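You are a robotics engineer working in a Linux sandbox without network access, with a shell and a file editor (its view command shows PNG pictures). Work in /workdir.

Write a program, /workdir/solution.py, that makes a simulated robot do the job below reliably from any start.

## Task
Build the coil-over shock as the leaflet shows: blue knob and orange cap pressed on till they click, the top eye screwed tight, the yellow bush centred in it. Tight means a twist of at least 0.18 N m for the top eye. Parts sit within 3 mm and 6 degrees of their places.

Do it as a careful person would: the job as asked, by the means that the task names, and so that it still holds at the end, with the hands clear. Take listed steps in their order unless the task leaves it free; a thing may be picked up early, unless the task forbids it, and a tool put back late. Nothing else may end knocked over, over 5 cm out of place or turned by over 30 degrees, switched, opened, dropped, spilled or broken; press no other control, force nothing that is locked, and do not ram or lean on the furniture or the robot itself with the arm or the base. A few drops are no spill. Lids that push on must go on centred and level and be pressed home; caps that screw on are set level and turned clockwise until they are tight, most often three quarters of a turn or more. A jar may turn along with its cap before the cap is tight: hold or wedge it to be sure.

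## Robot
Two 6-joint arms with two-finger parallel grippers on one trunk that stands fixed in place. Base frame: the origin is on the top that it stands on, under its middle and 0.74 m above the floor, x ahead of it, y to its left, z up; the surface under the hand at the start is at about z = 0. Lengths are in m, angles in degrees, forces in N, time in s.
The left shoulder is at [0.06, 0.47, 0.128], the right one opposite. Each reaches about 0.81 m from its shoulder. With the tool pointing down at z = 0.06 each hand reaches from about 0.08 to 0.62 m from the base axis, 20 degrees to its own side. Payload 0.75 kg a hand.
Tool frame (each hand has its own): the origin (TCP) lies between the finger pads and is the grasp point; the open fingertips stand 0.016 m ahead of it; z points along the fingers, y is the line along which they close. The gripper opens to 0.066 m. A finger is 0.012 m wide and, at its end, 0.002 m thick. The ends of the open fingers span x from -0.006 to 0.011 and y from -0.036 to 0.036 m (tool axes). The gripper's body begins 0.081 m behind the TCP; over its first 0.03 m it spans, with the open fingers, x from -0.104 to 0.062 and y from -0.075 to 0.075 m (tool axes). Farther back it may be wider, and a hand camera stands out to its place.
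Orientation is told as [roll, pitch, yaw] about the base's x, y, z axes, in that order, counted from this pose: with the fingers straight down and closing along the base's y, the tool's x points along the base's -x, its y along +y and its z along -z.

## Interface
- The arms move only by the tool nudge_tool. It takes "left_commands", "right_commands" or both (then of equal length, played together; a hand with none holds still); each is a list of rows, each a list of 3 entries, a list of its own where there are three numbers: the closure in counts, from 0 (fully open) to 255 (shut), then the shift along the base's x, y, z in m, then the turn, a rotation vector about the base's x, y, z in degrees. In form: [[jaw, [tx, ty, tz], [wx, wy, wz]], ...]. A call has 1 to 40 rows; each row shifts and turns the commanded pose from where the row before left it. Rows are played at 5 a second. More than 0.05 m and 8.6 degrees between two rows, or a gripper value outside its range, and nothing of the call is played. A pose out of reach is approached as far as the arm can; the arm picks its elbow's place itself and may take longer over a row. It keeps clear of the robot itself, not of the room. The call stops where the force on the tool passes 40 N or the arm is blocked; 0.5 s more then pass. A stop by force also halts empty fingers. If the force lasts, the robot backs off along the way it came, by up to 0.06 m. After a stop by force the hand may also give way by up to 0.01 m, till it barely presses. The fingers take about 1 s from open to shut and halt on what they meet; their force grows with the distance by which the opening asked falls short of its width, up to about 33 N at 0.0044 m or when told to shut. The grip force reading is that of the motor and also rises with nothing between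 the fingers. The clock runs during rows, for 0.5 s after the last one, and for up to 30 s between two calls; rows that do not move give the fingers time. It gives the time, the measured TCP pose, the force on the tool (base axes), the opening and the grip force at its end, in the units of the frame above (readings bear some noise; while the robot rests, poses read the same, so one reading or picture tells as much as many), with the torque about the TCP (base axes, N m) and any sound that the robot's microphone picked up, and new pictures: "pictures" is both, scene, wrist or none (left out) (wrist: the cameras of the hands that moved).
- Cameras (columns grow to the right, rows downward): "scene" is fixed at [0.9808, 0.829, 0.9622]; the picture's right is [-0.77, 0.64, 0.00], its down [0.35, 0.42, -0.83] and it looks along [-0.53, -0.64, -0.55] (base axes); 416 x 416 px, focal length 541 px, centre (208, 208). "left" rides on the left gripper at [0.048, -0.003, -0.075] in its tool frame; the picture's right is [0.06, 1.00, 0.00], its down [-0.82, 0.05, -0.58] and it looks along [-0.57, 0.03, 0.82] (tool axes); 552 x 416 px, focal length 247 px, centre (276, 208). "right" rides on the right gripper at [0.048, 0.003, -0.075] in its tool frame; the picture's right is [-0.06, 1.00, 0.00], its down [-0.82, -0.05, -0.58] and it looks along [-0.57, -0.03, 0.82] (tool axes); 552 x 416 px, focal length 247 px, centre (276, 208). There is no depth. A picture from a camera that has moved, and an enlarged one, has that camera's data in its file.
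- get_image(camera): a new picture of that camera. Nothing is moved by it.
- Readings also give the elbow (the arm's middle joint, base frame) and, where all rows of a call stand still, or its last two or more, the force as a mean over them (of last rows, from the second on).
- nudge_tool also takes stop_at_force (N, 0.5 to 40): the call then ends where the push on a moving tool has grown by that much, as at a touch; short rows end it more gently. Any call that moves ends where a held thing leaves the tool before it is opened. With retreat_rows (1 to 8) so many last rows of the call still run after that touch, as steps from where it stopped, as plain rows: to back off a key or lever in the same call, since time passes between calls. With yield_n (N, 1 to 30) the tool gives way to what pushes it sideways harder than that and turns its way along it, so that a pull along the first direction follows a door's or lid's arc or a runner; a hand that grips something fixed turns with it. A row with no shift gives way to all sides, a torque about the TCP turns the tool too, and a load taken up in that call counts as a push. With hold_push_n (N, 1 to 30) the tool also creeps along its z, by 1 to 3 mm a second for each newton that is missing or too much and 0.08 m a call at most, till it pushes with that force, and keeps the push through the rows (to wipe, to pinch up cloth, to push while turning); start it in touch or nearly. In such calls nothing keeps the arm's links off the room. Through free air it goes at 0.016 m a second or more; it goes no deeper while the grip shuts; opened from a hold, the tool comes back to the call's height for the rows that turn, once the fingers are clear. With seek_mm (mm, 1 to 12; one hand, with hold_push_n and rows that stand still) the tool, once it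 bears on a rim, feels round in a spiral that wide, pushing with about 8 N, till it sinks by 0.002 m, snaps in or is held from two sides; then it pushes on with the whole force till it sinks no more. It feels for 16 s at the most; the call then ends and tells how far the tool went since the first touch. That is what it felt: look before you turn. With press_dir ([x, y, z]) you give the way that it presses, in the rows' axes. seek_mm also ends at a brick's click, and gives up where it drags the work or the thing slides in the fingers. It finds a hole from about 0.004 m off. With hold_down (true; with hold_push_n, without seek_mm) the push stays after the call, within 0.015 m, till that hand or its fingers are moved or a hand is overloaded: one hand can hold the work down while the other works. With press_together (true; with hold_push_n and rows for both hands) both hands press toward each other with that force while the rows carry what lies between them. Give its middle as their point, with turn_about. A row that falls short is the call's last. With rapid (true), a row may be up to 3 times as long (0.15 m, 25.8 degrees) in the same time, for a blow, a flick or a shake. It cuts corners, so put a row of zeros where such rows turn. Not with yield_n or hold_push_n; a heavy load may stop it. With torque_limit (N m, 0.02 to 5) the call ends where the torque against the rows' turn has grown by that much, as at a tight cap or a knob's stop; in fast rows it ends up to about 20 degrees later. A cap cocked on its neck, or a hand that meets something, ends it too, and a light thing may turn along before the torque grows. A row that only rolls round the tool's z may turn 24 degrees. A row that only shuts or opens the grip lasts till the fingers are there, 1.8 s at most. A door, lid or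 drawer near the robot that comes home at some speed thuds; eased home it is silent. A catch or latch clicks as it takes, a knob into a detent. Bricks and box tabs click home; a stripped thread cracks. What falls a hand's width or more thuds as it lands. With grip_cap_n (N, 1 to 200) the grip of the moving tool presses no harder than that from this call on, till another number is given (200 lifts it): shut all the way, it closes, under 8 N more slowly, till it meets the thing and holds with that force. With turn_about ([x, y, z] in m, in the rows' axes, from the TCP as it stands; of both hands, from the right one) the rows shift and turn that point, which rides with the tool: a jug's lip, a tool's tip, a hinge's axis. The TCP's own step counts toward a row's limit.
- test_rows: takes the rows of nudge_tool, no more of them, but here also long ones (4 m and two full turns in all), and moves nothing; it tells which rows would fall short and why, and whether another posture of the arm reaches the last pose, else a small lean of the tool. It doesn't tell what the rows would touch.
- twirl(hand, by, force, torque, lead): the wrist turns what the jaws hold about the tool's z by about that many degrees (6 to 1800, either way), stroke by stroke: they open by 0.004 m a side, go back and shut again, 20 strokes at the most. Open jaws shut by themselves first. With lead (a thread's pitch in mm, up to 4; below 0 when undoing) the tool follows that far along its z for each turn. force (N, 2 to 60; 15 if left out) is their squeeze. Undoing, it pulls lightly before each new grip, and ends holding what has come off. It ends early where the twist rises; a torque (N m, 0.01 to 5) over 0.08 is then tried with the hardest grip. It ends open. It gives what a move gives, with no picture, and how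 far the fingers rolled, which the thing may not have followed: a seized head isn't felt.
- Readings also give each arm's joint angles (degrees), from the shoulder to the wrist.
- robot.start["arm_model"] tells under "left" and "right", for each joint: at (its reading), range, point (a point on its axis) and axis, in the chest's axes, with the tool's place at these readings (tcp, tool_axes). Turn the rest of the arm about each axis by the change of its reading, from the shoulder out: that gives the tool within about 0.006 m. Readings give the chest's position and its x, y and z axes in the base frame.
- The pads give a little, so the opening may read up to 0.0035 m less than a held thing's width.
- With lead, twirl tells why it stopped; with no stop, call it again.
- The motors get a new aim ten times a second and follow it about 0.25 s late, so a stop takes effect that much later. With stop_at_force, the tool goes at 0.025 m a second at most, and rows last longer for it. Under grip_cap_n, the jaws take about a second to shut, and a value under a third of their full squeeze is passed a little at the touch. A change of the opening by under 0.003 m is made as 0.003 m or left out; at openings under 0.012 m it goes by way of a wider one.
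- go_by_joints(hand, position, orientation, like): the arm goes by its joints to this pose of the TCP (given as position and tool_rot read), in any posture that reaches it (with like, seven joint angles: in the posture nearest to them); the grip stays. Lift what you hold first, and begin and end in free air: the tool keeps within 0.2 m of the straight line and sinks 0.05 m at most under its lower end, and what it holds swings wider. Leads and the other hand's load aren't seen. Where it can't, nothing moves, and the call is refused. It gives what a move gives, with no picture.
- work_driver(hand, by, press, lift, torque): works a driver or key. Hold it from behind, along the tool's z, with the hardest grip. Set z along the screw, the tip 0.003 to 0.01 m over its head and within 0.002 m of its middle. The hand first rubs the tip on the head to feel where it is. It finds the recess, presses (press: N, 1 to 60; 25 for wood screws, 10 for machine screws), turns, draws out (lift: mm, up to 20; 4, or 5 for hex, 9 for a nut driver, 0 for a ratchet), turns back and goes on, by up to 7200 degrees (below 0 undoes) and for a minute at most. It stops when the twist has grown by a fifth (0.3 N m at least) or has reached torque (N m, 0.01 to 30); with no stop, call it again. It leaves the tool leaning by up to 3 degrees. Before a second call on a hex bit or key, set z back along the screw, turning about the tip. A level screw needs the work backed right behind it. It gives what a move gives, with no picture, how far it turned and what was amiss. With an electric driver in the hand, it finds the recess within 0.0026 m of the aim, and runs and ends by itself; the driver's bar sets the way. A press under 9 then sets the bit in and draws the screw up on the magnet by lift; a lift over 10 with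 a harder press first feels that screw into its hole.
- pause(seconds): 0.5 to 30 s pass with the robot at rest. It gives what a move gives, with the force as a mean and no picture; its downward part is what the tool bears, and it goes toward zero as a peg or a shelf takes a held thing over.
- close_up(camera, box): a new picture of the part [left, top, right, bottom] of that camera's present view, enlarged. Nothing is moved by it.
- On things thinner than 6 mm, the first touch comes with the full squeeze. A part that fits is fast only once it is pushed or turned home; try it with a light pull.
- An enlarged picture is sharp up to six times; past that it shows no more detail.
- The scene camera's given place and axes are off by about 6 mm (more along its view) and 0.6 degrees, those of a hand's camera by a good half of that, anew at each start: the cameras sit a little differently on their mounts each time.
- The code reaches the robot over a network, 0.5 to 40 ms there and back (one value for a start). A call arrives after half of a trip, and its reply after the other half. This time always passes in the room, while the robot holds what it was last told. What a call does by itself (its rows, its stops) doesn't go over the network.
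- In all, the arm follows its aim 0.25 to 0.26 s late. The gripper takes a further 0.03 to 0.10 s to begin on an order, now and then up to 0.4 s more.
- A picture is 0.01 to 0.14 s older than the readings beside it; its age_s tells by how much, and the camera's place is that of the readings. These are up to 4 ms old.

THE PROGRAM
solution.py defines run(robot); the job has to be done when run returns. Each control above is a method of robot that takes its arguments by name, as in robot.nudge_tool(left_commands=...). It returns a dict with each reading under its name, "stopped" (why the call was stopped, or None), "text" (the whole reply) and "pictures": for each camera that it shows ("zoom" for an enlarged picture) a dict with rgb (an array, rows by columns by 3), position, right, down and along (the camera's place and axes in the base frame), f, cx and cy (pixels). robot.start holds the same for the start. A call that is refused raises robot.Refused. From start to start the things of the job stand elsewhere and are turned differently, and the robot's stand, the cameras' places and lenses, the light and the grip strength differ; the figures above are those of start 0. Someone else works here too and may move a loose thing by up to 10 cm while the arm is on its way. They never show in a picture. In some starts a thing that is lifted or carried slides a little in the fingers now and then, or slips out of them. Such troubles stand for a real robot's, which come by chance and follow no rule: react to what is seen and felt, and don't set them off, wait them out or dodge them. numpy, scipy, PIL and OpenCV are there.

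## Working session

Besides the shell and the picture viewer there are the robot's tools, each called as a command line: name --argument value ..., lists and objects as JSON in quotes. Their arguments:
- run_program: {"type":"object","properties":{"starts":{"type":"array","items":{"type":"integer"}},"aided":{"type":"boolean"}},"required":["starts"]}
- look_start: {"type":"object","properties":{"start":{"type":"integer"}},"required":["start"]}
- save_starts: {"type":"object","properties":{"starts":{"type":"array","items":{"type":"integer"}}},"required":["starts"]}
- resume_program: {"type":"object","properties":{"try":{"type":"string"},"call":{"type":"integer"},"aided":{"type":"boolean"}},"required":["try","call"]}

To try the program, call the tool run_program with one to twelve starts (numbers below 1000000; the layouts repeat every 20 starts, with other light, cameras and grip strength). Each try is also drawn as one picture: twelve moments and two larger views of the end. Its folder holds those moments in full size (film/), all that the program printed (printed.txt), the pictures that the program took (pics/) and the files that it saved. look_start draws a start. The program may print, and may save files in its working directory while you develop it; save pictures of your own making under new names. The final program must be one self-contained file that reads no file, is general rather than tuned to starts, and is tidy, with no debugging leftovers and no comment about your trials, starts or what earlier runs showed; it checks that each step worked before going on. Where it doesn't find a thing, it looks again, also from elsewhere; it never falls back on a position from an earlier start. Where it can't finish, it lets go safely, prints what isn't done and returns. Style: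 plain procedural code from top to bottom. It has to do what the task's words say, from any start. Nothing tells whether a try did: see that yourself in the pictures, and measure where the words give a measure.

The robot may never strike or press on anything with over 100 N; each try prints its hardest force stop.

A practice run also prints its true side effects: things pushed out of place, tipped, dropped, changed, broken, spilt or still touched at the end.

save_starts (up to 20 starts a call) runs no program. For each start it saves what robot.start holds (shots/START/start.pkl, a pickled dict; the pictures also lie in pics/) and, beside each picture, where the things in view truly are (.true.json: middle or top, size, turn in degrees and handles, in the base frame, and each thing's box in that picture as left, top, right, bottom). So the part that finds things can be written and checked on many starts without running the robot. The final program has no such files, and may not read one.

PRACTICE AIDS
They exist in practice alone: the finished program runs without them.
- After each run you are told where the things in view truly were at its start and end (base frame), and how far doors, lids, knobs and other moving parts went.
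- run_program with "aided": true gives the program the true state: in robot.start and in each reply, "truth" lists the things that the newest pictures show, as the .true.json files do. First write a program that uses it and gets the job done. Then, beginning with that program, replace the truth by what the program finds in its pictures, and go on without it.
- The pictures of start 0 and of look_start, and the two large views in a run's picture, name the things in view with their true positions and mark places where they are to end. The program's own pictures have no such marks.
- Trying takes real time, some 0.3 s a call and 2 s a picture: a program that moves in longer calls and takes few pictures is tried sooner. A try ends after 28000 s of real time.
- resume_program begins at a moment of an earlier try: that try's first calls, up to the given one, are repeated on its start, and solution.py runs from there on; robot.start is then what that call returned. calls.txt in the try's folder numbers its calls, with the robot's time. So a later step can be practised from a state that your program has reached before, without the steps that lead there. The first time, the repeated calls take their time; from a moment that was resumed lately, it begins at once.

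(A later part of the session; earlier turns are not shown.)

```bash
cd /workdir && cat src/p2*.py src/p3*.py
```

```text
# ---------------------------------------------------------------------------------------------
# Fitting shapes to pictures
# ---------------------------------------------------------------------------------------------

HUES = dict(gold=(37, 11, 0.3, 0.5), blue=(-135, 20, 0.25, 0.45), red=(0, 11, 0.35, 0.55),
            orange=(15, 9, 0.3, 0.45), green=(130, 30, 0.2, 0.35))


def project(view, points):
    """Pixels and depths of points."""
    local = apply(inv(view['T']), points)
    depth = local[..., 2]
    return view['centre'] + view['f'] * local[..., :2] / np.maximum(depth, 1e-4)[..., None], depth


def in_picture(view, points, margin=3):
    uv, depth = project(view, points)
    size = np.array(view['rgb'].shape[1::-1]) - 1
    return (depth > 0.02) & (uv > margin).all(-1) & (uv < size - margin).all(-1)


def sample(image, uv):
    where = np.clip(uv, -9, 9999).astype(np.float32).reshape(len(uv), -1, 2)
    values = cv2.remap(image, where[..., 0], where[..., 1], cv2.INTER_LINEAR,
                       borderMode=cv2.BORDER_REPLICATE)
    return values.reshape(uv.shape[:-1] + image.shape[2:])


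def table_colour(view):
    """The table's colour in this picture, which serves as its white."""
    points = grid(np.linspace(0, 0.33, 23), np.linspace(-0.4, 0.4, 55), [0])
    seen = sample(view['rgb'], project(view, points)[0])[in_picture(view, points)]
    red, green, blue = seen.T
    seen = seen[(green > 1.02 * red) & (blue < 1.25 * green) & (green > 70)]
    if len(seen) < 20:
        return view['white']
    return np.median(seen[seen[:, 1] >= np.percentile(seen[:, 1], 30)], 0)


def layer(view, name):
    """A map made from the picture: edge directions, or how well each pixel has a colour."""
    if name in view['layers']:
        return view['layers'][name]
    if name == 'soft':
        out = cv2.GaussianBlur(view['rgb'], (0, 0), 0.7)
    elif name == 'fine':
        level = np.log(cv2.GaussianBlur(view['rgb'], (0, 0), 1.2) + 40)
        gx, gy = cv2.Sobel(level, -1, 1, 0) / 8, cv2.Sobel(level, -1, 0, 1) / 8
        out = np.dstack([(gx * gx - gy * gy).sum(2), (2 * gx * gy).sum(2)])
        out = out / (norm(out)[..., None] + 0.025 ** 2)
    elif name == 'coarse':
        out = 1.5 * cv2.GaussianBlur(layer(view, 'fine'), (0, 0), 3)
    elif name == 'hsv':
        even = (layer(view, 'soft') + 6) / (view['white'] + 6)
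        r, g, b = np.moveaxis(even, 2, 0)
        value = even.max(2)
        out = np.dstack([np.arctan2(3 ** 0.5 * (g - b), 2 * r - g - b) / DEG,
                         (value - even.min(2)) / np.maximum(value, 0.25), value])
    else:
        hue, saturation, value = np.moveaxis(layer(view, 'hsv'), 2, 0)
        if name in HUES:
            middle, half, dull, full = HUES[name]
            out = ramp(abs(wrap(hue - middle, 360)), half + 8, half) * ramp(saturation, dull, full)
        elif name == 'dark':
            out = ramp(value, 0.7, 0.45) * ramp(saturation, 0.55, 0.4)
        else:
            out = ramp(value, 0.5, 0.65) * ramp(saturation, 0.25, 0.15)
    view['layers'][name] = out.astype(np.float32)
    return view['layers'][name]


def cast_lathe(body, eye, rays):
    o, d = apply(inv(body['T']), eye), rays @ body['T'][:3, :3]
    (r0, z0), (r1, z1) = body['profile'].T, np.roll(body['profile'], -1, 0).T
    flat = abs(z1 - z0) < 1e-6
    slope = (r1 - r0) / np.where(flat, 1, z1 - z0)
    radius, growth = r0 + slope * (o[2] - z0), slope * d[:, 2:]
    a = (d[:, :2] ** 2).sum(1, keepdims=True) - growth ** 2
    b = (d[:, :2] @ o[:2])[:, None] - radius * growth
    root = np.sqrt(b * b - a * (o[:2] @ o[:2] - radius ** 2))
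    t = (z0 - o[2]) / d[:, 2:]
    r = np.hypot(o[0] + t * d[:, :1], o[1] + t * d[:, 1:2])
    hits = [np.where(flat & (t > 0) & ((r - r0) * (r - r1) <= 0), t, np.inf)]
    for t in ((-b - root) / a, (-b + root) / a):
        z = o[2] + t * d[:, 2:]
        hit = ~flat & (t > 0) & ((z - z0) * (z - z1) <= 0) & (r0 + r1 > 0)
        hits.append(np.where(hit, t, np.inf))
    return np.hstack(hits).min(1)


def cast_block(body, eye, rays):
    slope = rays @ body['planes'][:, :3].T
    t = -(body['planes'] @ np.r_[eye, 1]) / slope
    enter, leave = np.where(slope < 0, t, 0).max(1), np.where(slope > 0, t, np.inf).min(1)
    return np.where(enter < leave, enter, np.inf)


def cast_wire(body, eye, rays):
    beads = body['wire'] - eye
    along = rays @ beads.T
    inside = body['radius'] ** 2 - ((beads ** 2).sum(1) - along ** 2)
    return np.where(inside > 0, along - np.sqrt(inside), np.inf).min(1)


def cast(shape, eye, rays):
    """How far unit rays go till they meet a shape."""
    reach = np.full(len(rays), np.inf)
    with np.errstate(all='ignore'):
        for body in shape:
            for kind, caster in (('profile', cast_lathe), ('planes', cast_block),
                                 ('wire', cast_wire)):
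                if kind in body:
                    reach = np.minimum(reach, caster(body, eye, rays))
    return reach


def along_line(a, b, step):
    """Rows of point and direction."""
    count = max(1, int(norm(b - a) / step))
    points = a + np.outer((np.arange(count) + 0.5) / count, b - a)
    return np.c_[points, np.tile(unit(b - a), (count, 1))]


def body_edges(body, eye, step):
    """Points and directions on a body's rims and on its outline as seen from the eye."""
    if 'lines' in body:
        return np.vstack([along_line(a, b, step) for a, b in body['lines']])
    if 'wire' in body:
        every = max(1, round(step / norm(body['wire'][1] - body['wire'][0])))
        points, runs = body['wire'][::every], unit(np.gradient(body['wire'], axis=0))[::every]
        aside = unit(np.cross(points - eye, runs)) * body['radius']
        return np.r_[np.c_[points + aside, runs], np.c_[points - aside, runs]]
    o = apply(inv(body['T']), eye)
    rows = []
    for (r0, z0), (r1, z1) in zip(body['profile'], np.roll(body['profile'], -1, 0)):
        if r0 > 0:
            count = max(8, int(2 * np.pi * r0 / step))
            a = heading(o) + (np.arange(count) + 0.5) * 2 * np.pi / count
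            c, s = np.cos(a), np.sin(a)
            rows.append(np.c_[r0 * c, r0 * s, z0 + 0 * a, -s, c, 0 * a])
        if abs(z1 - z0) > step / 2 and r0 + r1 > 0:
            cosine = (r0 + (r1 - r0) / (z1 - z0) * (o[2] - z0)) / max(norm(o[:2]), 1e-6)
            for side in (1, -1) if abs(cosine) < 1 else ():
                R = rz(heading(o) + side * np.arccos(cosine))
                rows.append(along_line(R @ [r0, 0, z0], R @ [r1, 0, z1], step))
    rows = np.vstack(rows)
    return np.c_[apply(body['T'], rows[:, :3]), rows[:, 3:] @ body['T'][:3, :3].T]


def unhidden(view, points):
    """Which points lie in the picture with nothing known in front of them."""
    seen = in_picture(view, points)
    eye = view['T'][:3, 3]
    for shape, T in view['screens']:
        rays = points[seen] - eye
        seen[seen] = cast(shape, apply(inv(T), eye), unit(rays) @ T[:3, :3]) > norm(rays) - MM
    return seen


def visible_edges(view, shape, T, spacing=4.0):
    """The edges of a shape that the view should show, every few pixels, in the shape's frame."""
    eye = apply(inv(T), view['T'][:3, 3])
    step = spacing * max(norm(eye - [0, 0, np.clip(eye[2], 0, 0.1)]), 0.06) / view['f']
    found = [body_edges(body, eye, step) for body in shape]
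    colour = np.repeat([body['colour'] for body in shape], [len(rows) for rows in found])
    points, runs = np.hsplit(np.vstack(found), 2)
    rays = points - eye
    across = np.cross(unit(rays), runs)
    keep = np.flatnonzero(unhidden(view, apply(T, points)) & (norm(across) > 0.15))
    across = unit(across)
    sides = np.array([cast(shape, eye, unit(rays[keep] + s * across[keep])) - norm(rays[keep])
                      for s in (0.2 * MM, -0.2 * MM)])
    across[keep] *= np.where(sides[1] > sides[0], -1, 1)[:, None]
    outline = (sides > 0.1).sum(0) == 1
    chosen = sides.max(0) > -MM
    if outline.any():
        uv = project(view, apply(T, points[keep]))[0]
        chosen &= outline | (norm(uv[:, None] - uv[outline]).min(1) > 0.7 * spacing)
    keep = keep[chosen]
    return dict(points=points[keep], runs=runs[keep], across=across[keep],
                outline=outline[chosen], colour=colour[keep])


def picture_edges(view, edges, T):
    """Pixels and outward normals of edges, and how they move along these with the pose."""
    points = apply(T, edges['points'])
    uv, depth = project(view, points)
    run, out = [project(view, apply(T, edges['points'] + 0.1 * MM * edges[key]))[0] - uv
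                for key in ('runs', 'across')]
    normals = unit(run[:, ::-1] * [-1, 1])
    normals *= np.sign((out * normals).sum(1))[:, None]
    slope = np.c_[normals * view['f'], -(normals * (uv - view['centre'])).sum(1)] / depth[:, None]
    slope = slope @ view['T'][:3, :3].T
    return uv, normals, np.c_[slope, np.cross(points - T[:3, 3], slope)]


def support(view, edges, normals, uv, level):
    """How well each of several sets of pixels lies on edges of the right direction and colour."""
    nx, ny = normals.T
    score = np.maximum((sample(layer(view, level), uv) * np.c_[nx ** 2 - ny ** 2, 2 * nx * ny])
                       .sum(-1), 0)
    for colour in set(edges['colour'][edges['outline']]) - {''}:
        k = edges['outline'] & (edges['colour'] == colour)
        out = (4 if level == 'coarse' else 2) * normals[k]
        tint = layer(view, colour)
        score[:, k] += 0.7 * sample(tint, uv[:, k] - out) - 0.5 * sample(tint, uv[:, k] + out)
    weights = 1.0 + edges['outline']
    return score @ weights / weights.sum()


def nearby_steps(view, uv, normals, reach=6):
    """Offsets and strengths of the colour steps along each normal."""
    offsets = np.arange(-reach - 2, reach + 3.0)
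    line = uv[:, None] + offsets[:, None] * normals[:, None]
    aside = 1.5 * normals[:, None, ::-1] * [1, -1]
    colours = sum(sample(layer(view, 'soft'), line + k * aside) for k in (-1, 0, 1)) / 3
    rise = norm(colours[:, 2:] - colours[:, :-2])
    a, b, c = rise[:, :-2], rise[:, 1:-1], rise[:, 2:]
    contrast = (b / (colours[:, 2:-2].mean(2) + 40)) ** 2
    peak = np.clip(0.5 * (a - c) / np.minimum(a - 2 * b + c, -1e-6), -0.5, 0.5)
    return offsets[2:-2] + peak, np.where((b > a) & (b >= c), contrast / (contrast + 0.01), 0)


def best_peaks(scores, count):
    scores = scores.astype(np.float32)
    peaks = np.argwhere(scores == cv2.dilate(scores, np.ones((5, 5))))
    return tuple(peaks[np.argsort(-scores[tuple(peaks.T)])[:count]].T)


def rough_fits(view, shape, T0, cov, count):
    """Likely poses within the spread: slide the shape over the picture, then sample around."""
    edges = visible_edges(view, shape, T0, 6.0)
    if len(edges['points']) < 10:
        return []
    some = RNG.permutation(len(edges['points']))[:160]
    edges = {key: values[some] for key, values in edges.items()}
    uv, normals, J = picture_edges(view, edges, T0)
    prior = np.linalg.inv(cov)
    reach = np.clip(3 * np.percentile((J @ cov * J).sum(1), 80) ** 0.5, 4, 120)
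    steps = np.arange(-reach, reach + 1, max(2, reach / 25))
    slides = np.stack(np.meshgrid(steps, steps), -1)
    changes = slides @ np.linalg.solve(J.T @ J + 100 * prior, J.T @ normals).T
    scores = support(view, edges, normals, uv + slides.reshape(-1, 1, 2), 'coarse')
    scores = scores.reshape(slides.shape[:2]) - 0.004 * (changes @ prior * changes).sum(-1)
    arms = edges['points'] @ T0[:3, :3].T
    found = []
    for mean in changes[best_peaks(scores, count)]:
        scatter = np.linalg.inv(prior + J.T @ J / len(J) / 100)
        for level in 3 * ['coarse'] + 4 * ['fine']:
            tried = np.r_[[mean], mean + RNG.normal(size=(300, 6)) @ np.linalg.cholesky(scatter).T]
            points = arms @ rot(-tried[:, 3:]) + (T0[:3, 3] + tried[:, :3])[:, None]
            score = support(view, edges, normals, project(view, points)[0], level)
            best = tried[np.argsort(0.004 * (tried @ prior * tried).sum(1) - score)[:20]]
            mean, scatter = (best[0] + best.mean(0)) / 2, 0.25 * scatter + 0.75 * np.cov(best.T)
        found.append(nudged(T0, mean))
    return found


def fine_fit(view, shape, T, T0, cov):
    """Draw the shape's edges onto the nearest colour steps."""
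    prior = np.linalg.inv(cov)
    for widths in ((2, 1.7, 1.4, 1.2, 1.2), (1.2, 1, 0.8, 0.8, 0.8, 0.8)):
        edges = visible_edges(view, shape, T)
        if len(edges['points']) < 10:
            return None
        uv, normals, J = picture_edges(view, edges, T)
        offsets, strength = nearby_steps(view, uv, normals)
        weights = 1.0 + edges['outline']
        back, change = gap(T0, T), np.zeros(6)
        for width in widths:
            pull = strength * np.exp(-0.5 * ((offsets - (J @ change)[:, None]) / width) ** 2)
            trust = weights / (pull.sum(1) + 0.15) / (12.5 * width ** 2)
            info = J.T * (trust * pull.sum(1)) @ J
            change = np.linalg.solve(info + prior,
                                     J.T @ (trust * (pull * offsets).sum(1)) + prior @ back)
        T = nudged(T, change)
    hits = (strength * np.exp(-0.5 * (offsets - (J @ change)[:, None]) ** 2)).max(1)
    score = hits @ weights / weights.sum()
    surprise = (change - back) @ prior @ (change - back)
    uv = project(view, apply(T, edges['points']))[0]
    rank = score + 0.5 * support(view, edges, normals, uv[None], 'fine')[0] - 0.005 * surprise
    return dict(T=T, info=info, score=score, rank=rank, surprise=surprise, count=len(hits))


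def best_of(fits):
    return max((f for f in fits if f), key=lambda f: f['rank'], default=None)


def fit(view, shape, T0, cov, tries=2):
    """The pose of a shape that is expected at T0 with this covariance, or None."""
    starts = [T0] + (rough_fits(view, shape, T0, cov, tries) if tries else [])
    return best_of(fine_fit(view, shape, T, T0, cov) for T in starts)
# ---------------------------------------------------------------------------------------------
# The arms' geometry and its errors
# ---------------------------------------------------------------------------------------------

HANDS = ('left', 'right')
SHOULDER = dict(left=np.array([0.06, 0.47, 0.128]), right=np.array([0.06, -0.47, 0.128]))
JOINT_SIGN = dict(left=np.array([-1, 1, 1, -1, 1, -1]), right=np.ones(6))
UPPER_ARM, FOREARM, WRIST_TO_TCP = np.array([0.06, 0, 0.3]), 0.3, 0.1997
JOINT_LOW = np.array([-170, -95, 16, -150, -100, -165]) * DEG
JOINT_HIGH = np.array([170, 66, 168, 150, 123, 165]) * DEG
STIFFNESS = np.array([150, 270, 350, 100, 150, 40])
TOOL_AT_ZERO = np.diag([-1.0, 1, -1])

# The errors that are estimated: for each arm its joints' zeros, its base's shift and lean, the
# give of elbow and wrist, and the camera's mount; then the scene camera, the jig's place, and
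# how the part that is held sits in the fingers.
ARM_ERRORS = np.r_[np.array([1, 0.5, 1, 3, 1.5, 2.5]) * DEG, np.array([4, 4, 2]) * MM,
                   0.4 * DEG, 0.4 * DEG, 0.6 * DEG, 0.2 * DEG, 3 * [3.5 * MM], 3 * [0.3 * DEG]]
ERRORS = np.r_[ARM_ERRORS, ARM_ERRORS, 3 * [7 * MM], 3 * [0.6 * DEG], 0.015, 0.015, 3 * DEG,
               np.zeros(6)]
SLOT = dict(left=slice(0, 19), right=slice(19, 38), scene=slice(38, 44), jig=slice(44, 47),
            grip=slice(47, 53))


def chain(hand, q):
    """The tool's nominal pose, and a point on each joint's axis and that axis."""
    waist = rz(q[0])
    upper = waist @ ry(q[1])
    fore = upper @ ry(q[2])
    wrist = fore @ rz(q[3]) @ ry(q[4])
    shoulder = SHOULDER[hand]
    elbow = shoulder + upper @ UPPER_ARM
    centre = elbow + FOREARM * fore[:, 2]
    T = pose(wrist @ rz(q[5]), centre + WRIST_TO_TCP * wrist[:, 2])
    axes = np.array([UP, upper[:, 1], fore[:, 1], fore[:, 2], wrist[:, 1], wrist[:, 2]])
    return T, np.array([shoulder, shoulder, elbow, centre, centre, centre]), axes


def jacobian(hand, q):
    T, points, axes = chain(hand, q)
    return np.r_[np.cross(axes, T[:3, 3] - points).T, axes.T]


def levers(q):
    """How far the upper arm, the forearm and the hand each reach out sideways."""
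    pitch = q[1] + q[2]
    hand = np.sin(pitch) * np.cos(q[4]) + np.cos(pitch) * np.sin(q[4]) * np.cos(q[3])
    return np.array([(ry(q[1]) @ UPPER_ARM)[0], FOREARM * np.sin(pitch), WRIST_TO_TCP * hand])


def base_error(hand, x):
    errors = x[SLOT[hand]]
    R = rot(np.r_[errors[9:11], 0])
    return pose(R, SHOULDER[hand] + errors[6:9] - R @ SHOULDER[hand])


def tool_pose(hand, q, x):
    """The tool's true pose at these joint readings, given the errors x."""
    errors = x[SLOT[hand]]
    _, fore, tool = levers(q) / [1, FOREARM, WRIST_TO_TCP]
    give = np.array([0, 0, errors[11] * (fore + 0.35 * tool - 1.1), 0, errors[12] * tool, 0])
    return base_error(hand, x) @ chain(hand, q + errors[:6] + give)[0]


def jig_pose(x):
    along, aside, yaw = x[SLOT['jig']]
    return pose(rz(yaw), [along, aside, 0])


def grip_pose(arm, x):
    """The held part's pose in the tool frame."""
    slip = x[SLOT['grip']]
    return arm['grip'] @ pose(rot(slip[3:]), slip[:3])


def converge(hand, T, q, forward, slack=8 * DEG):
    """Joints near q that bring forward(q) to T; the wrist doesn't swing for a slight turn."""
    weights = np.r_[3 * [1 / (0.1 * MM)], 3 * [1 / (0.2 * DEG)]]
    seed = q
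    for _ in range(4):
        A = np.r_[jacobian(hand, q) * weights[:, None], np.eye(6) / slack]
        b = np.r_[gap(T, forward(q)) * weights, (seed - q) / slack]
        q = q + np.linalg.lstsq(A, b, rcond=None)[0]
    return q


def posture(hand, T, x):
    """Joint readings for a true pose, with the elbow up and the forearm little rolled, or None."""
    T = inv(base_error(hand, x)) @ T
    centre = T[:3, 3] - WRIST_TO_TCP * T[:3, 2] - SHOULDER[hand]
    out, upper, kink = norm(centre[:2]), norm(UPPER_ARM), np.arctan2(UPPER_ARM[0], UPPER_ARM[2])
    cosine = (centre @ centre - upper ** 2 - FOREARM ** 2) / (2 * upper * FOREARM)
    if abs(cosine) > 1 or out < 0.06:
        return None
    bend = np.arccos(cosine)
    rise = np.arctan2(out, centre[2]) - np.arctan2(FOREARM * np.sin(bend), upper + FOREARM * cosine)
    R = (rz(heading(centre)) @ ry(rise + bend)).T @ T[:3, :3]
    roll = wrap(heading(R[:, 2]), np.pi) if norm(R[:2, 2]) > 0.03 else 0.0
    R = rz(roll).T @ R
    pitch = np.arctan2(R[0, 2], R[2, 2])
    q = np.array([heading(centre), rise - kink, bend + kink, roll, pitch,
                  heading((ry(pitch).T @ R)[:, 0])]) - x[SLOT[hand]][:6]
    return q if (q > JOINT_LOW).all() and (q < JOINT_HIGH).all() else None


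def camera_pose(view, x):
    """The true pose of the camera that took a picture, given the errors x."""
    camera = view['camera']
    mount = x[SLOT[camera]][-6:]
    T = view['given'] @ pose(rot(mount[3:]), mount[:3])
    if camera == 'scene':
        return T
    return tool_pose(camera, view['q'], x) @ inv(chain(camera, view['q'])[0]) @ T


def sight(w, view, shape, where, slack, tries=2):
    """Fit a shape that should lie at where(x), give or take the slack and the model's doubt."""
    x = w['x']
    view['T'] = camera_pose(view, x)
    T0, J = where(x), np.zeros((6, len(x)))
    for i in range(len(x)) if view['camera'] == 'scene' else np.r_[SLOT[view['camera']], 44:53]:
        other = x + 1e-5 * np.eye(len(x))[i]
        J[:, i] = gap(view['T'] @ inv(camera_pose(view, other)) @ where(other), T0) / 1e-5
    cov = J @ w['doubt'] @ J.T + slack
    found = fit(view, shape, T0, cov, tries)
    return found and dict(found, expected=T0, J=J, cov=cov, local=inv(view['T']) @ found['T'])


def learn(w, view, found):
    """Correct the errors by a sighting, and give the thing's true pose."""
    prior = np.linalg.inv(found['cov'])
    gain = w['doubt'] @ found['J'].T @ prior
    w['x'] = w['x'] + gain @ gap(found['T'], found['expected'])
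    w['doubt'] = w['doubt'] - gain @ (found['cov'] - np.linalg.inv(found['info'] + prior)) @ gain.T
    if view['camera'] in HANDS:
        drifting = np.r_[SLOT[view['camera']]][:11]
        w['doubt'][drifting, drifting] += (0.02 * ERRORS[drifting]) ** 2
    view['T'] = camera_pose(view, w['x'])
    return view['T'] @ found['local']
```

```bash
cd /workdir && cat src/p4*.py src/p5*.py
```

```text
# ---------------------------------------------------------------------------------------------
# Moving the soft arms, and looking
# ---------------------------------------------------------------------------------------------

OPEN = 66 * MM


def call(w, control, **arguments):
    """Use one of the robot's controls and keep its readings."""
    reply = getattr(w['robot'], control)(**arguments)
    take_readings(w, reply)
    note_reply(w, control, arguments, reply)
    return reply


def take_readings(w, reply):
    w['clicks'] += any(line.startswith('heard') and ('snap' in line or 'click' in line)
                       for line in reply.get('text', '').split('\n'))
    for hand in HANDS:
        if hand + '_joint angles' in reply:
            R = Rotation.from_euler('xyz', reply[hand + '_tool_rot'], degrees=True).as_matrix()
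            T = pose(R @ TOOL_AT_ZERO, reply[hand + '_position'])
            q = np.delete(reply[hand + '_joint angles'], 2) * JOINT_SIGN[hand] * DEG
            w[hand]['q'] = converge(hand, T, q, lambda j: chain(hand, j)[0], 0.06 * DEG)
            w[hand]['width'] = reply[hand + '_width']
            w[hand]['force'] = np.array(reply[hand + '_ft_force'])
            w[hand]['torque'] = np.array(reply[hand + '_ft_torque'])


def tool(w, hand):
    return tool_pose(hand, w[hand]['q'], w['x'])


def joints_for(w, hand, T, near):
    return converge(hand, T, near, lambda q: tool_pose(hand, q, w['x']))


def sag(q):
    """How far the joints hang below their command."""
    weights = np.array([[0, 0, 0], [3.3, 2.7, 0.4], [0, 1.15, 0.6], [0, 0, 0], [0, 0, 1.95],
                        [0, 0, 0]])
    return weights @ levers(q) * DEG


def friction(q):
    """How far the joints trail their command."""
    return np.array([0.12, 0.42, 0.5, 0.1, 0.25, 0.1]) * DEG + [0, 0.47 * abs(sag(q)[1]), 0, 0, 0, 0]


def between(hand, start, end, step=0.03):
    """Joint waypoints after start, up to end, close enough to each other to be rows."""
    count = 1
    while True:
        path = np.linspace(start, end, count + 1)
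        poses = [chain(hand, q)[0] for q in path]
        steps = np.array([gap(a, b) for a, b in zip(poses[1:], poses)])
        worst = max(norm(steps[:, :3]).max() / step, norm(steps[:, 3:]).max() / (7 * DEG))
        if worst <= 1:
            return list(path[1:])
        count = int(count * worst) + 1


def play(w, hand, commands, **options):
    """Send joint commands as rows. False if the robot stopped short of them."""
    arm = w[hand]
    rows = []
    for command in commands:
        for q in between(hand, arm['command'], command, 0.048):
            step = gap(chain(hand, q)[0], chain(hand, arm['command'])[0])
            rows.append([arm['jaw'], step[:3].tolist(), (step[3:] / DEG).tolist()])
            arm['command'] = q
    for first in range(0, len(rows), 40):
        reply = call(w, 'nudge_tool', **{hand + '_commands': rows[first:first + 40]}, **options)
        if reply['stopped'] or 'out of reach' in reply['text']:
            arm['command'] = arm['q']
            return False
    return True


def swing(w, hand, q):
    """Go to a posture by the joints, through free air. False if that was refused or stopped."""
    arm = w[hand]
    command = q - sag(q)
    T = chain(hand, command)[0]
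    angles = Rotation.from_matrix(T[:3, :3] @ TOOL_AT_ZERO).as_euler('xyz', degrees=True)
    try:
        reply = call(w, 'go_by_joints', hand=hand, position=T[:3, 3].tolist(),
                     orientation=angles.tolist(),
                     like=np.insert(command * JOINT_SIGN[hand] / DEG, 2, 0).tolist())
    except w['robot'].Refused as refusal:
        note('REFUSED', refusal)
        return False
    arm['command'], arm['bias'] = command, np.zeros(6)
    return not reply['stopped']


def follow(w, hand, path, push=np.zeros(6)):
    """Lead the joints along a path, ahead of their sag and friction, building up a push."""
    arm = w[hand]
    commands, way = [], np.zeros(6)
    for i, (before, q) in enumerate(zip([arm['q']] + path, path)):
        way = np.clip(way + (q - before) / (0.15 * DEG), -1, 1)
        bend = jacobian(hand, q).T @ push / STIFFNESS * (i + 1) / len(path)
        commands.append(q - sag(q) - arm['bias'] + friction(q) * way + bend)
    return play(w, hand, commands + commands[-1:])


def line_to(w, hand, T, step):
    """Joint waypoints that take the tool straight to T."""
    start = tool(w, hand)
    change = gap(T, start)
    count = int(max(norm(change[:3]) / step, norm(change[3:]) / (4 * DEG))) + 1
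    path = [w[hand]['q']]
    for i in range(count):
        path.append(joints_for(w, hand, nudged(start, change * (i + 1) / count), path[-1]))
    return path[1:]


def slide(w, hand, T, step=0.012, push=np.zeros(6)):
    return follow(w, hand, line_to(w, hand, T, step), push)


def settle(w, hand, T, tolerance=MM, tries=6):
    """Bring the tool to T through free air, correcting till it is there."""
    arm = w[hand]
    for _ in range(tries):
        miss = gap(T, tool(w, hand))
        if norm(miss[:3] * [1, 1, 0.7]) < tolerance and norm(miss[3:]) < 1.2 * DEG:
            break
        path = line_to(w, hand, T, 0.012)
        follow(w, hand, path)
        short = (arm['q'] - path[-1]) * [0.3, 0.5, 0.5, 0, 0.3, 0]
        arm['bias'] = np.clip(arm['bias'] + short, -0.8 * DEG, 0.8 * DEG)
    note('settle', _, gap(T, tool(w, hand)) * [1e3, 1e3, 1e3, 57, 57, 57], arm['bias'] / DEG)
    return gap(T, tool(w, hand))


def set_jaws(w, hand, width):
    """Open or shut the fingers, the arm standing still; gives the opening reached."""
    w[hand]['jaw'] = int(np.clip(255 * (1 - width / OPEN), 0, 255))
    play(w, hand, 5 * [w[hand]['command']])
    return w[hand]['width']


def look(w, camera, at=None, radius=0.05):
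    """A new picture, enlarged about a point if one is given, with what is known to block it."""
    picture = None
    if at is not None:
        whole = w['views'][camera]
        if camera in HANDS:
            given = chain(camera, w[camera]['q'])[0] @ inv(chain(camera, whole['q'])[0])
            whole = dict(whole, given=given @ whole['given'], q=w[camera]['q'])
        uv, depth = project(dict(whole, T=camera_pose(whole, w['x'])), np.asarray(at))
        size = np.array(whole['rgb'].shape[1::-1])
        half = size / 2 * np.clip(2 * radius * whole['f'] / max(depth, 0.02) / size[1], 0.17, 1)
        middle = np.clip(uv, half, size - half)
        box = np.r_[middle - half, middle + half].round().tolist()
        picture = call(w, 'close_up', camera=camera, box=box)['pictures']['zoom']
    else:
        picture = call(w, 'get_image', camera=camera)['pictures'][camera]
    return make_view(w, camera, picture, whole=at is None)


def make_view(w, camera, picture, whole=True):
    left, _, right = np.linalg.svd(np.c_[picture['right'], picture['down'], picture['along']])
    view = dict(camera=camera, given=pose(left @ right, picture['position']), f=picture['f'],
                centre=np.array([picture['cx'], picture['cy']]) - 0.5, layers={}, screens=[],
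                rgb=picture['rgb'].astype(np.float32), white=w['white'][camera])
    if camera in HANDS:
        view['q'], view['width'] = w[camera]['q'], w[camera]['width']
    refresh(w, view)
    if whole:
        w['views'][camera] = view
        view['white'] = w['white'][camera] = table_colour(view)
    return view


def refresh(w, view, screens=()):
    """Bring a view's camera pose up to date, and note what blocks its sight."""
    view['T'], view['screens'] = camera_pose(view, w['x']), list(screens)
    if view['camera'] in HANDS:
        T = tool_pose(view['camera'], view['q'], w['x'])
        finger = pose(place=[0, view['width'] / 2, 0])
        view['screens'] += [(FINGER_SOLIDS, T @ finger), (FINGER_SOLIDS, T @ MIRROR @ finger)]
    return view
# ---------------------------------------------------------------------------------------------
# Keeping clear: routes and grasps
# ---------------------------------------------------------------------------------------------

def skin(solids, step):
    """Points along the edges of convex solids."""
    lines = [line for solid in solids for line in solid['lines']]
    return np.vstack([np.linspace(a, b, int(norm(b - a) / step) + 2) for a, b in lines])


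FINGER_SKIN = skin(FINGER_SOLIDS, 12 * MM)
PALM_SKIN = np.r_[
    grid([-24, 0, 24], np.linspace(-75, 75, 15), [-68, -111]),
    grid([45, 62], np.linspace(-30, 30, 6), [-81, -105, -130]),
    grid([-45, -65], np.linspace(-25, 25, 6), [-84, -110, -135]),
    grid([-85, -104], np.linspace(-25, 25, 6), [-93, -115, -135])] * MM
POLE = np.array([-0.12, 0, 1.0])


def facing(azimuth, tilt):
    """The tool's orientation with its fingers tilted from straight down towards an azimuth."""
    return rz(azimuth) @ ry(np.pi - tilt)


def surroundings(w, but=()):
    """What stands about: upright cylinders (x, y, radius, top), the jig, the leaflet's distance."""
    jig = jig_pose(w['x'])
    flask = apply(jig, RESERVOIR)
    posts = [[*jig[:2, 3], r, top] for r, top in ((0.03, 0.052), (0.021, 0.083),
                                                  (0.0165, 0.166), (0.013, BODY_TOP),
                                                  (0.006, ROD_TIP))]
    posts += [[*flask[:2], 0.018, 0.123], [*flask[:2], 0.004, STEM_TOP], [0, 0, 0.052, 0.06],
              [*(flask + jig[:3, 3])[:2] / 2, 0.025, 0.078]]
    posts += [[*SHOULDER[hand][:2], r, top] for hand in HANDS for r, top in ((0.11, 0.025),
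                                                                             (0.085, 0.18))]
    posts += [[*peg, 0.075, BOARD_TOP] for peg in w['pegs'].values()]
    posts += [[*peg, PARTS[name]['peg'], 0.027] for name, peg in w['pegs'].items()
              if name not in but]
    for name, T in {**w['loose'], **w['mounted']}.items():
        if name not in but:
            ends = apply(T, np.outer([0, 0.5, 1], UP) * PARTS[name]['height'])
            radius = PARTS[name]['radius']
            posts += [[*end[:2], radius, ends[:, 2].max() + radius * np.sin(lean(T))]
                      for end in (ends if lean(T) > 10 * DEG else ends[:1])]
    return dict(posts=np.array(posts), jig=inv(jig), leaflet=w['leaflet'])


def room_for(around, points, floor=True):
    """How far each point is from its surroundings."""
    posts, local = around['posts'], apply(around['jig'], points)
    x, y, z = points.T[:, :, None]
    gaps = [np.maximum(np.hypot(x - posts[:, 0], y - posts[:, 1]) - posts[:, 2],
                       z - posts[:, 3]).min(1),
            (abs(local - [0.048, 0, 0]) - [0.095, 0.055, 0.014]).max(1),
            np.maximum(0.86 * (around['leaflet'] + 0.6 * local[:, 2] - local[:, 1]),
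                       local[:, 2] - 0.275),
            norm(np.cross(points, unit(POLE))) - 0.03]
    return np.min(gaps + floor * [points[:, 2]], 0)


def clearance(w, around, hand, q, width, load=None, floor=True):
    """How far the arm, and the points of a load given in its tool frame, are from all else."""
    T = tool_pose(hand, q, w['x'])
    finger = FINGER_SKIN + [0, width / 2, 0]
    points = np.r_[finger, finger * [1, -1, 1], PALM_SKIN, np.zeros((0, 3)) if load is None else load]
    _, _, elbow, wrist, _, _ = chain(hand, q)[1]
    links = np.r_[np.linspace(elbow, wrist, 8), np.linspace(wrist, apply(T, -0.12 * UP), 4)]
    return min(room_for(around, apply(T, points), floor).min(), room_for(around, links).min() - 0.04)


def load_points(name, grip):
    """The outline of a held part, in the tool frame."""
    part = PARTS[name]
    rim = np.array([rz(a)[:, 0] for a in np.arange(16) * np.pi / 8]) * part['radius']
    levels = np.linspace(0, part['height'], 2 + int(part['height'] / 0.03))
    return apply(grip, np.vstack([rim + level * UP for level in levels]))


def route(w, hand, goal, margin=0.022):
    """Postures that lead to a goal clear of everything, or None."""
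    arm, around = w[hand], surroundings(w)
    load = load_points(arm['held'], grip_pose(arm, w['x'])) if arm['held'] else None
    ends = np.array([arm['q'], goal])
    poses = [tool_pose(hand, q, w['x']) for q in ends]
    tight = [clearance(w, around, hand, q, arm['width'], load) - 3 * MM for q in ends]

    def is_clear(q):
        need = min(margin, *(tight + 0.015 * norm(ends - q)))
        return clearance(w, around, hand, q, arm['width'], load) > need

    def raised(T, height):
        return posture(hand, shifted(T, UP * max(0, height - T[2, 3])), w['x'])

    plans = [[]] + [[raised(T, height) for T in poses] for height in (0.12, 0.2, 0.3, 0.36)]
    for i in range(400):
        mix = RNG.random()
        via = [mix, 1 - mix] @ ends + RNG.normal(size=6) * [0.4, 0.4, 0.3, 0.2, 0.4, 0.3]
        lifted = [raised(T, T[2, 3] + RNG.uniform(0, 0.15)) for T in poses]
        plans.append([lifted[0], np.clip(via, JOINT_LOW, JOINT_HIGH), lifted[1]])
    for plan in plans:
        stops = [arm['q']] + [q for q in plan if q is not None] + [goal]
        if all(map(is_clear, stops)):
            legs = list(zip(stops, stops[1:]))
            if all(is_clear(q) for a, b in legs for q in between(hand, a, b, 0.02)):
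                return [q for a, b in legs if abs(b - a).max() > DEG or b is goal
                        for q in np.linspace(a, b, int(abs(b - a).max() / (50 * DEG)) + 2)[1:]]
    return None


def travel(w, hand, T):
    """Take the tool to a pose in free air. False if there is no way or it was stopped."""
    goal = posture(hand, T, w['x'])
    path = None if goal is None else route(w, hand, goal)
    note('travel', hand, T[:3, 3], 'NO WAY' if path is None else (len(path), goal / DEG))
    return path is not None and all(swing(w, hand, q) for q in path)


def park(w, hand):
    T = pose(facing(0, 0), SHOULDER[hand] * [1, 1, 0] + [0.24, 0, 0.32])
    return norm(tool(w, hand)[:3, 3] - T[:3, 3]) < 0.03 or travel(w, hand, T)


def grasp_pose(foot, azimuth, tilt, low):
    """The tool's pose with the fingertips beside an upright part, so high above its foot."""
    R = facing(azimuth, tilt)
    contact = R @ [(5 + 5 * np.clip(tilt / (30 * DEG), -1, 1)) * MM, 0, 15 * MM]
    lowest = (np.array([[-1, 0, 15.5], [11, 0, 15.5]]) @ R[2]).min() * MM
    return pose(R, foot + [-contact[0], -contact[1], low - lowest])


def backed(T, distance, up=0.0):
    """A tool pose drawn back along the fingers, and raised."""
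    return shifted(T, up * UP - distance * T[:3, 2])


def room_along(w, around, hand, poses, width):
    """The tool's clearance at each pose of a series, as far as the arm can follow them; and how
    awkward its posture gets."""
    q = posture(hand, poses[0], w['x'])
    rooms, strain = [], 0
    for T in poses if q is not None else []:
        before, q = q, joints_for(w, hand, T, q)
        miss = gap(T, tool_pose(hand, q, w['x']))
        if (norm(miss[:3]) > MM or norm(miss[3:]) > 1.5 * DEG or abs(q - before).max() > 30 * DEG
                or (q < JOINT_LOW).any() or (q > JOINT_HIGH).any()):
            break
        rooms.append(clearance(w, around, hand, q, width, floor=False))
        strain = max(strain, abs(q[3]) + abs(q[5]) / 2 + 3 * max(0, 0.7 - q[2]))
    return np.r_[rooms, np.full(len(poses) - len(rooms), -1.0)], strain


def opening_for(name):
    return min(OPEN, PARTS[name]['width'] + 0.022)


def plan_grasp(w, hand, name, T, tilt):
    """The easiest way to take a part that stands at T, or to set it down there, or None."""
    around = surroundings(w, [name])
    low = max(PARTS[name]['low'], MM - T[2, 3])
    azimuths = heading(T[:3, 3] - SHOULDER[hand]) + np.arange(-165, 166, 11) * DEG
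    if name in ('eye', 'bush'):
        azimuths = heading(T[:3, 0]) + np.array([90, 270] + [0, 180] * (name == 'eye')) * DEG
    plans = []
    for azimuth in azimuths:
        grasp = grasp_pose(T[:3, 3], azimuth, tilt, low)
        poses = [backed(grasp, 0.04, 0.005), backed(grasp, 0.02), grasp, backed(grasp, 0, 0.03)]
        rooms, strain = room_along(w, around, hand, poses, opening_for(name))
        if rooms.min() > 3 * MM:
            ease = min(rooms.min() / 0.012, 1) - 0.15 * strain + RNG.normal() * 0.02
            plans.append(dict(hand=hand, azimuth=azimuth, tilt=tilt, low=low, ease=ease))
    return max(plans, key=lambda plan: plan['ease'], default=None)


def plan_staging(w, name):
    """A grasp for a part that its arm can't take well where it stands, a free place on the table
    where it can, and how to set it down there. None if there is no such way."""
    part, start = PARTS[name], w['loose'][name]
    taker = w[part['arm']]
    spots = grid(np.arange(0, 0.335, 0.03), np.arange(-0.39, 0.4, 0.03), [0])
    room = room_for(surroundings(w, [name]), spots - 0.05 * UP, False) - part['radius']
    for hand in sorted(HANDS, key=lambda hand: norm(start[:3, 3] - SHOULDER[hand])):
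        awkward = sum(abs(norm(spots - SHOULDER[h]) - 0.38) for h in (hand, taker))
        order = np.argsort(awkward - 2 * np.minimum(room, 0.06))
        for tilt in np.array([25, 10, 40, -5, -25]) * DEG:
            take = plan_grasp(w, hand, name, start, tilt)
            for spot in spots[order[room[order] > 0.02]][:25] if take and take['ease'] > 0.3 else []:
                T = pose(start[:3, :3], spot)
                again = plan_grasp(w, taker, name, T, part['tilt'])
                put = again and again['ease'] > 0.6 and plan_grasp(w, hand, name, T, tilt)
                if put and put['ease'] > 0.5:
                    return take, spot, put
    return None


def place_of(w, name, level=None):
    """Where a part's foot belongs on the jig, or a point on that axis."""
    foot = RESERVOIR * (name == 'knob') + UP * (PARTS[name]['level'] if level is None else level)
    return apply(jig_pose(w['x']), foot)


def plan_descent(w, hand, name, top, tilt, low):
    """The azimuth in which the hand can lower a part from the top level, and to which level."""
    around = surroundings(w, [name])
    end = PARTS[name]['level'] + max(0, -low)
    levels = end + (top - end) * np.linspace(1, 0, 16) ** 1.5
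    radial = heading(place_of(w, name) - SHOULDER[hand])
    plans = []
    for azimuth in radial + np.arange(-90, 91, 10) * DEG:
        poses = [grasp_pose(place_of(w, name, level), azimuth, tilt, low) for level in levels]
        rooms, strain = room_along(w, around, hand, poses, PARTS[name]['width'] + 0.011)
        count = np.argmin(np.r_[rooms, 0] > 4 * MM)
        if count:
            cost = (levels[count - 1] - end) / 0.03 + 0.3 * strain - min(rooms[:count].min(), 0.008) * 50
            plans.append((cost, azimuth, levels[count - 1]))
    return min(plans)[1:] if plans else (None, None)
```

```bash
cd /workdir && cat src/p6*.py
```

```text
# ---------------------------------------------------------------------------------------------
# Finding the jig and the parts
# ---------------------------------------------------------------------------------------------

def jig_by_colours(view):
    """The jig's place and yaw, roughly: a dark plate with brass bolts, blue jaws, a gold flask."""
    around = np.r_[grid(np.linspace(-55, 151, 8), [-67, 67], [0]),
                   grid([-60, 156], np.linspace(-50, 50, 4), [0])]
    cues = [('dark', grid(np.linspace(-25, 120, 6), [-44, 44], [10]), 1),
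            ('dark', grid([-37, 133], [-20, 0, 20], [10]), 0.5),
            ('dark', grid([0], [0], np.linspace(100, 150, 4)), 0.5),
            ('gold', grid([85], [-10, 0, 10], np.linspace(65, 110, 4)), 1),
            ('gold', grid([-36, 132], [-44, 44], [13]), 1),
            ('blue', grid([-12, 12], [-18, 18], [22, 37]), 1), ('pale', around, 1)]
    places = grid(np.arange(0.08, 0.3, 0.003), np.arange(-0.18, 0.18, 0.003), [0])
    found = []
    for yaw in (90 * DEG, -90 * DEG):
        score = 0
        for colour, points, weight in cues:
            uv = project(view, places[:, None] + MM * points @ rz(yaw).T)[0]
            score = score + weight * sample(layer(view, colour), uv).mean(1)
        found.append((score.max(), [*places[score.argmax(), :2], yaw]))
    return max(found)[1]


def screens(w, jig=True, but=()):
    """The shapes and poses of what is on the jig, and of the jig itself or else the held part."""
    found = [(SHAPE[name], T) for name, T in w['mounted'].items() if name not in but]
    if jig:
        return found + [(JIG, jig_pose(w['x']))]
    return found + [(SHAPE[w[hand]['held']], held_pose(w, hand)) for hand in HANDS if w[hand]['held']]


def convincing(found):
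    return bool(found) and found['score'] > 0.42 and found['surprise'] < 30 and found['count'] > 20


def sight_jig(w, view, tries=2, hiding=()):
    """Correct the model by the jig as this view shows it. False if it doesn't show it well."""
    found = sight(w, refresh(w, view, hiding), JIG, jig_pose, spread(0.25, 0.08), tries)
    good = bool(found) and found['score'] > 0.55 and found['surprise'] < 40 and found['count'] > 50
    show(w, view, 'jig', JIG, found, good)
    if good:
        learn(w, view, found)
    return good


def sight_fingers(w, view):
    """Correct the camera's mount by where it shows the fingers."""
    view['screens'] = []
    found = sight(w, view, finger_outline(view['width']),
                  lambda x: tool_pose(view['camera'], view['q'], x), spread(0.3, 0.3))
    show(w, view, 'fingers', finger_outline(view['width']), found, found and found['score'] > 0.6)
    if found and found['score'] > 0.6 and found['surprise'] < 25:
        learn(w, view, found)


def calibrate(w, views):
    """Fit the model to the first views, the clearest first. Gives the views that agreed."""
    def clarity(view):
        found = sight(w, refresh(w, view), JIG, jig_pose, spread(0.25, 0.08), 4)
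        return found['rank'] + 0.05 * np.log(found['count']) if found else 0

    views = sorted(views, key=clarity, reverse=True)
    agreed = []
    for tries in (4, 1):
        w['doubt'] = np.diag(ERRORS ** 2)
        for view in views:
            if view['camera'] in HANDS:
                sight_fingers(w, view)
        agreed = [view for view in views if sight_jig(w, view, tries)]
    return agreed


def survey(w):
    """Look over the table with every camera, and fit the model to what they show."""
    for hand in HANDS:
        swing(w, hand, w[hand]['q'])
        park(w, hand)
    scene = look(w, 'scene')
    w['x'][SLOT['jig']] = jig_by_colours(scene)
    views = [scene, look(w, 'scene', apply(jig_pose(w['x']), [0.04, 0, 0.12]), 0.2)]
    sight_jig(w, views[1], 4)
    w['near'], w['far'] = HANDS if np.sin(w['x'][SLOT['jig']][2]) < 0 else HANDS[::-1]
    for hand in HANDS:
        towards = heading(jig_pose(w['x'])[:3, 3] - SHOULDER[hand])
        inward = np.sign(towards)
        for aside, out, height, tilt, roll in SURVEY_POSES:
            turn = towards + inward * aside * DEG
            place = SHOULDER[hand] * [1, 1, 0] + rz(turn) @ [out, 0, height]
            T = pose(facing(turn, tilt * DEG) @ rz(inward * roll * DEG), place)
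            if travel(w, hand, T):
                views.append(look(w, hand))
        park(w, hand)
    return views


SURVEY_POSES = [(-30, 0.22, 0.3, -12, 20), (-20, 0.36, 0.31, 5, -25), (0, 0.3, 0.31, 35, 0),
                (8, 0.33, 0.31, 5, 30), (0, 0.2, 0.3, -15, 0)]



def rough_map(view, shape, places):
    """How well a round shape matches the view at each place of a grid; 0 where it is hidden."""
    scores = np.zeros(places.shape[:2])
    top = UP * shape[0]['profile'][:, 1].max()
    seen = unhidden(view, (places + top).reshape(-1, 3)).reshape(scores.shape)
    colour = shape[0]['colour']
    tinted = seen
    if colour:
        near = cv2.dilate(layer(view, colour), np.ones((21, 21)))
        tinted = seen & (sample(near, project(view, places + top)[0]) > 0.4)
    for i, j in grid(range(0, len(places), 20), range(0, places.shape[1], 20), [0])[:, :2]:
        tile = np.s_[int(i):int(i) + 20, int(j):int(j) + 20]
        feet = places[tile][tinted[tile]]
        if len(feet):
            T = pose(place=feet[norm(feet - feet.mean(0)).argmin()])
            edges = visible_edges(dict(view, screens=[]), shape, T)
            if len(edges['points']) > 10:
                uv = project(view, feet[:, None] + edges['points'])[0]
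                normals = picture_edges(view, edges, T)[1]
                scores[tile][tinted[tile]] = support(view, edges, normals, uv, 'coarse')
    return np.where(seen, scores - 0.2, 0)


def sight_standing(w, view, name, T, doubt, yaws=None):
    """Fit a part that stands upright near T, turned by one of the yaws."""
    shape = sunk(SHAPE[name]) if T[2, 3] < MM else SHAPE[name]
    slack = spread([doubt, doubt, 0.4], [0.4, 0.4, 18 if name in STAND_IN else 0.01])
    starts = [T] if yaws is None else [pose(rz(yaw), T[:3, 3]) for yaw in yaws]
    return best_of(sight(w, view, shape, lambda x: start, slack, 1) for start in starts)


def search(w, name, views, levels):
    """The pose of a loose part that the views agree on best, and their score for it."""
    proxy, yaws = STAND_IN.get(name, (SHAPE[name], None))
    around = dict(surroundings(dict(w, pegs={}), [name]), leaflet=1)
    peaks = []
    for level in levels:
        xs, ys = np.arange(-0.12, 0.44, 0.004), np.arange(-0.5, 0.5, 0.004)
        places = grid(xs, ys, [level]).reshape(len(xs), len(ys), 3)
        scores = sum(rough_map(view, proxy, places) for view in views)
        for i, j in zip(*best_peaks(scores, 12)):
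            if room_for(around, places[i, j:j + 1] * [1, 1, 0], False) > 4 * MM:
                peaks.append((scores[i, j], places[i, j]))
    best = (None, 0)
    peaks.sort(key=lambda peak: -peak[0])
    for rough, foot in peaks[:3]:
        if rough < 0.6 * peaks[0][0]:
            break
        middle = foot[None] + UP * PARTS[name]['height'] / 2
        good = [view for view in views if unhidden(view, middle)[0]]
        good.sort(key=lambda view: norm(view['T'][:3, 3] - foot) / view['f'])
        fits = [sight_standing(w, view, name, pose(place=foot), 4, yaws) for view in good[:3]]
        fits = sorted(filter(None, fits), key=lambda found: -found['rank'])[:2]
        score = np.mean([found['rank'] for found in fits]) if fits else 0
        note('  candidate', name, foot, rough, score, [round(f['score'], 2) for f in fits])
        if score > best[1]:
            T = fits[0]['T']
            best = (pose(rz(heading(T[:3, 0])), [*T[:2, 3], foot[2]]), score)
    return best


def find_parts(w, views):
    """Find all the loose parts, the most striking first, and how far off the leaflet must be."""
    views = [refresh(w, view, screens(w)) for view in views]
    for name in ('spring', 'cap', 'packer', 'ring', 'helper', 'knob', 'bush', 'cone', 'coupler',
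                 'eye', 'perch', 'seat'):
        T, score = search(w, name, views, [PEG_TOP if PARTS[name]['peg'] else 0])
        note('found', name, score, T is not None and T[:3, 3] * 1e3)
        if score > 0.9:
            w['loose'][name] = T
            if PARTS[name]['peg']:
                w['pegs'][name] = T[:2, 3]
    feet = apply(inv(jig_pose(w['x'])), [T[:3, 3] for T in w['loose'].values()])
    w['leaflet'] = max(0.15, feet[:, 1].max() + 0.06)


def look_closely(w, hand, name):
    """Bring a loose part's pose up to date with the hand's camera. False if it isn't there."""
    T = w['loose'][name]
    view = refresh(w, look(w, hand), screens(w))
    yaws = heading(T[:3, 0]) + STAND_IN[name][1] if name in ('helper', 'spring') else None
    found = sight_standing(w, view, name, T, 4, yaws)
    show(w, view, name, SHAPE[name], found, convincing(found))
    if convincing(found):
        seen = learn(w, view, found)
        w['loose'][name] = pose(rz(heading(seen[:3, 0])), [*seen[:2, 3], T[2, 3]])
    return convincing(found)


def find_again(w, name):
    """Look for a part from above where it last was, and then all over the table."""
    last = w['loose'][name][:3, 3]
    hand = min(HANDS, key=lambda hand: norm(last - SHOULDER[hand]))
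    views = []
    set_jaws(w, hand, OPEN)
    azimuth = heading(last - SHOULDER[hand])
    out = np.clip(norm((last - SHOULDER[hand])[:2]) - 0.03, 0.22, 0.42)
    for aside, tilt in ((-12, -15), (12, -5)):
        turn = azimuth + aside * DEG
        place = SHOULDER[hand] * [1, 1, 0] + rz(turn) @ [out, 0, 0.2]
        if any(travel(w, hand, pose(facing(turn, tilt * DEG), place + lift * UP)) for lift in (0, 0.1)):
            views.append(look(w, hand))
    views.append(look(w, 'scene', last, 0.2))
    views = [refresh(w, view, screens(w)) for view in views]
    T, score = search(w, name, views, [0] + [BOARD_TOP, PEG_TOP] * bool(PARTS[name]['peg']))
    note('found again', name, score, T is not None and T[:3, 3] * 1e3)
    if score > 0.9:
        w['loose'][name] = T
    return score > 0.9
```

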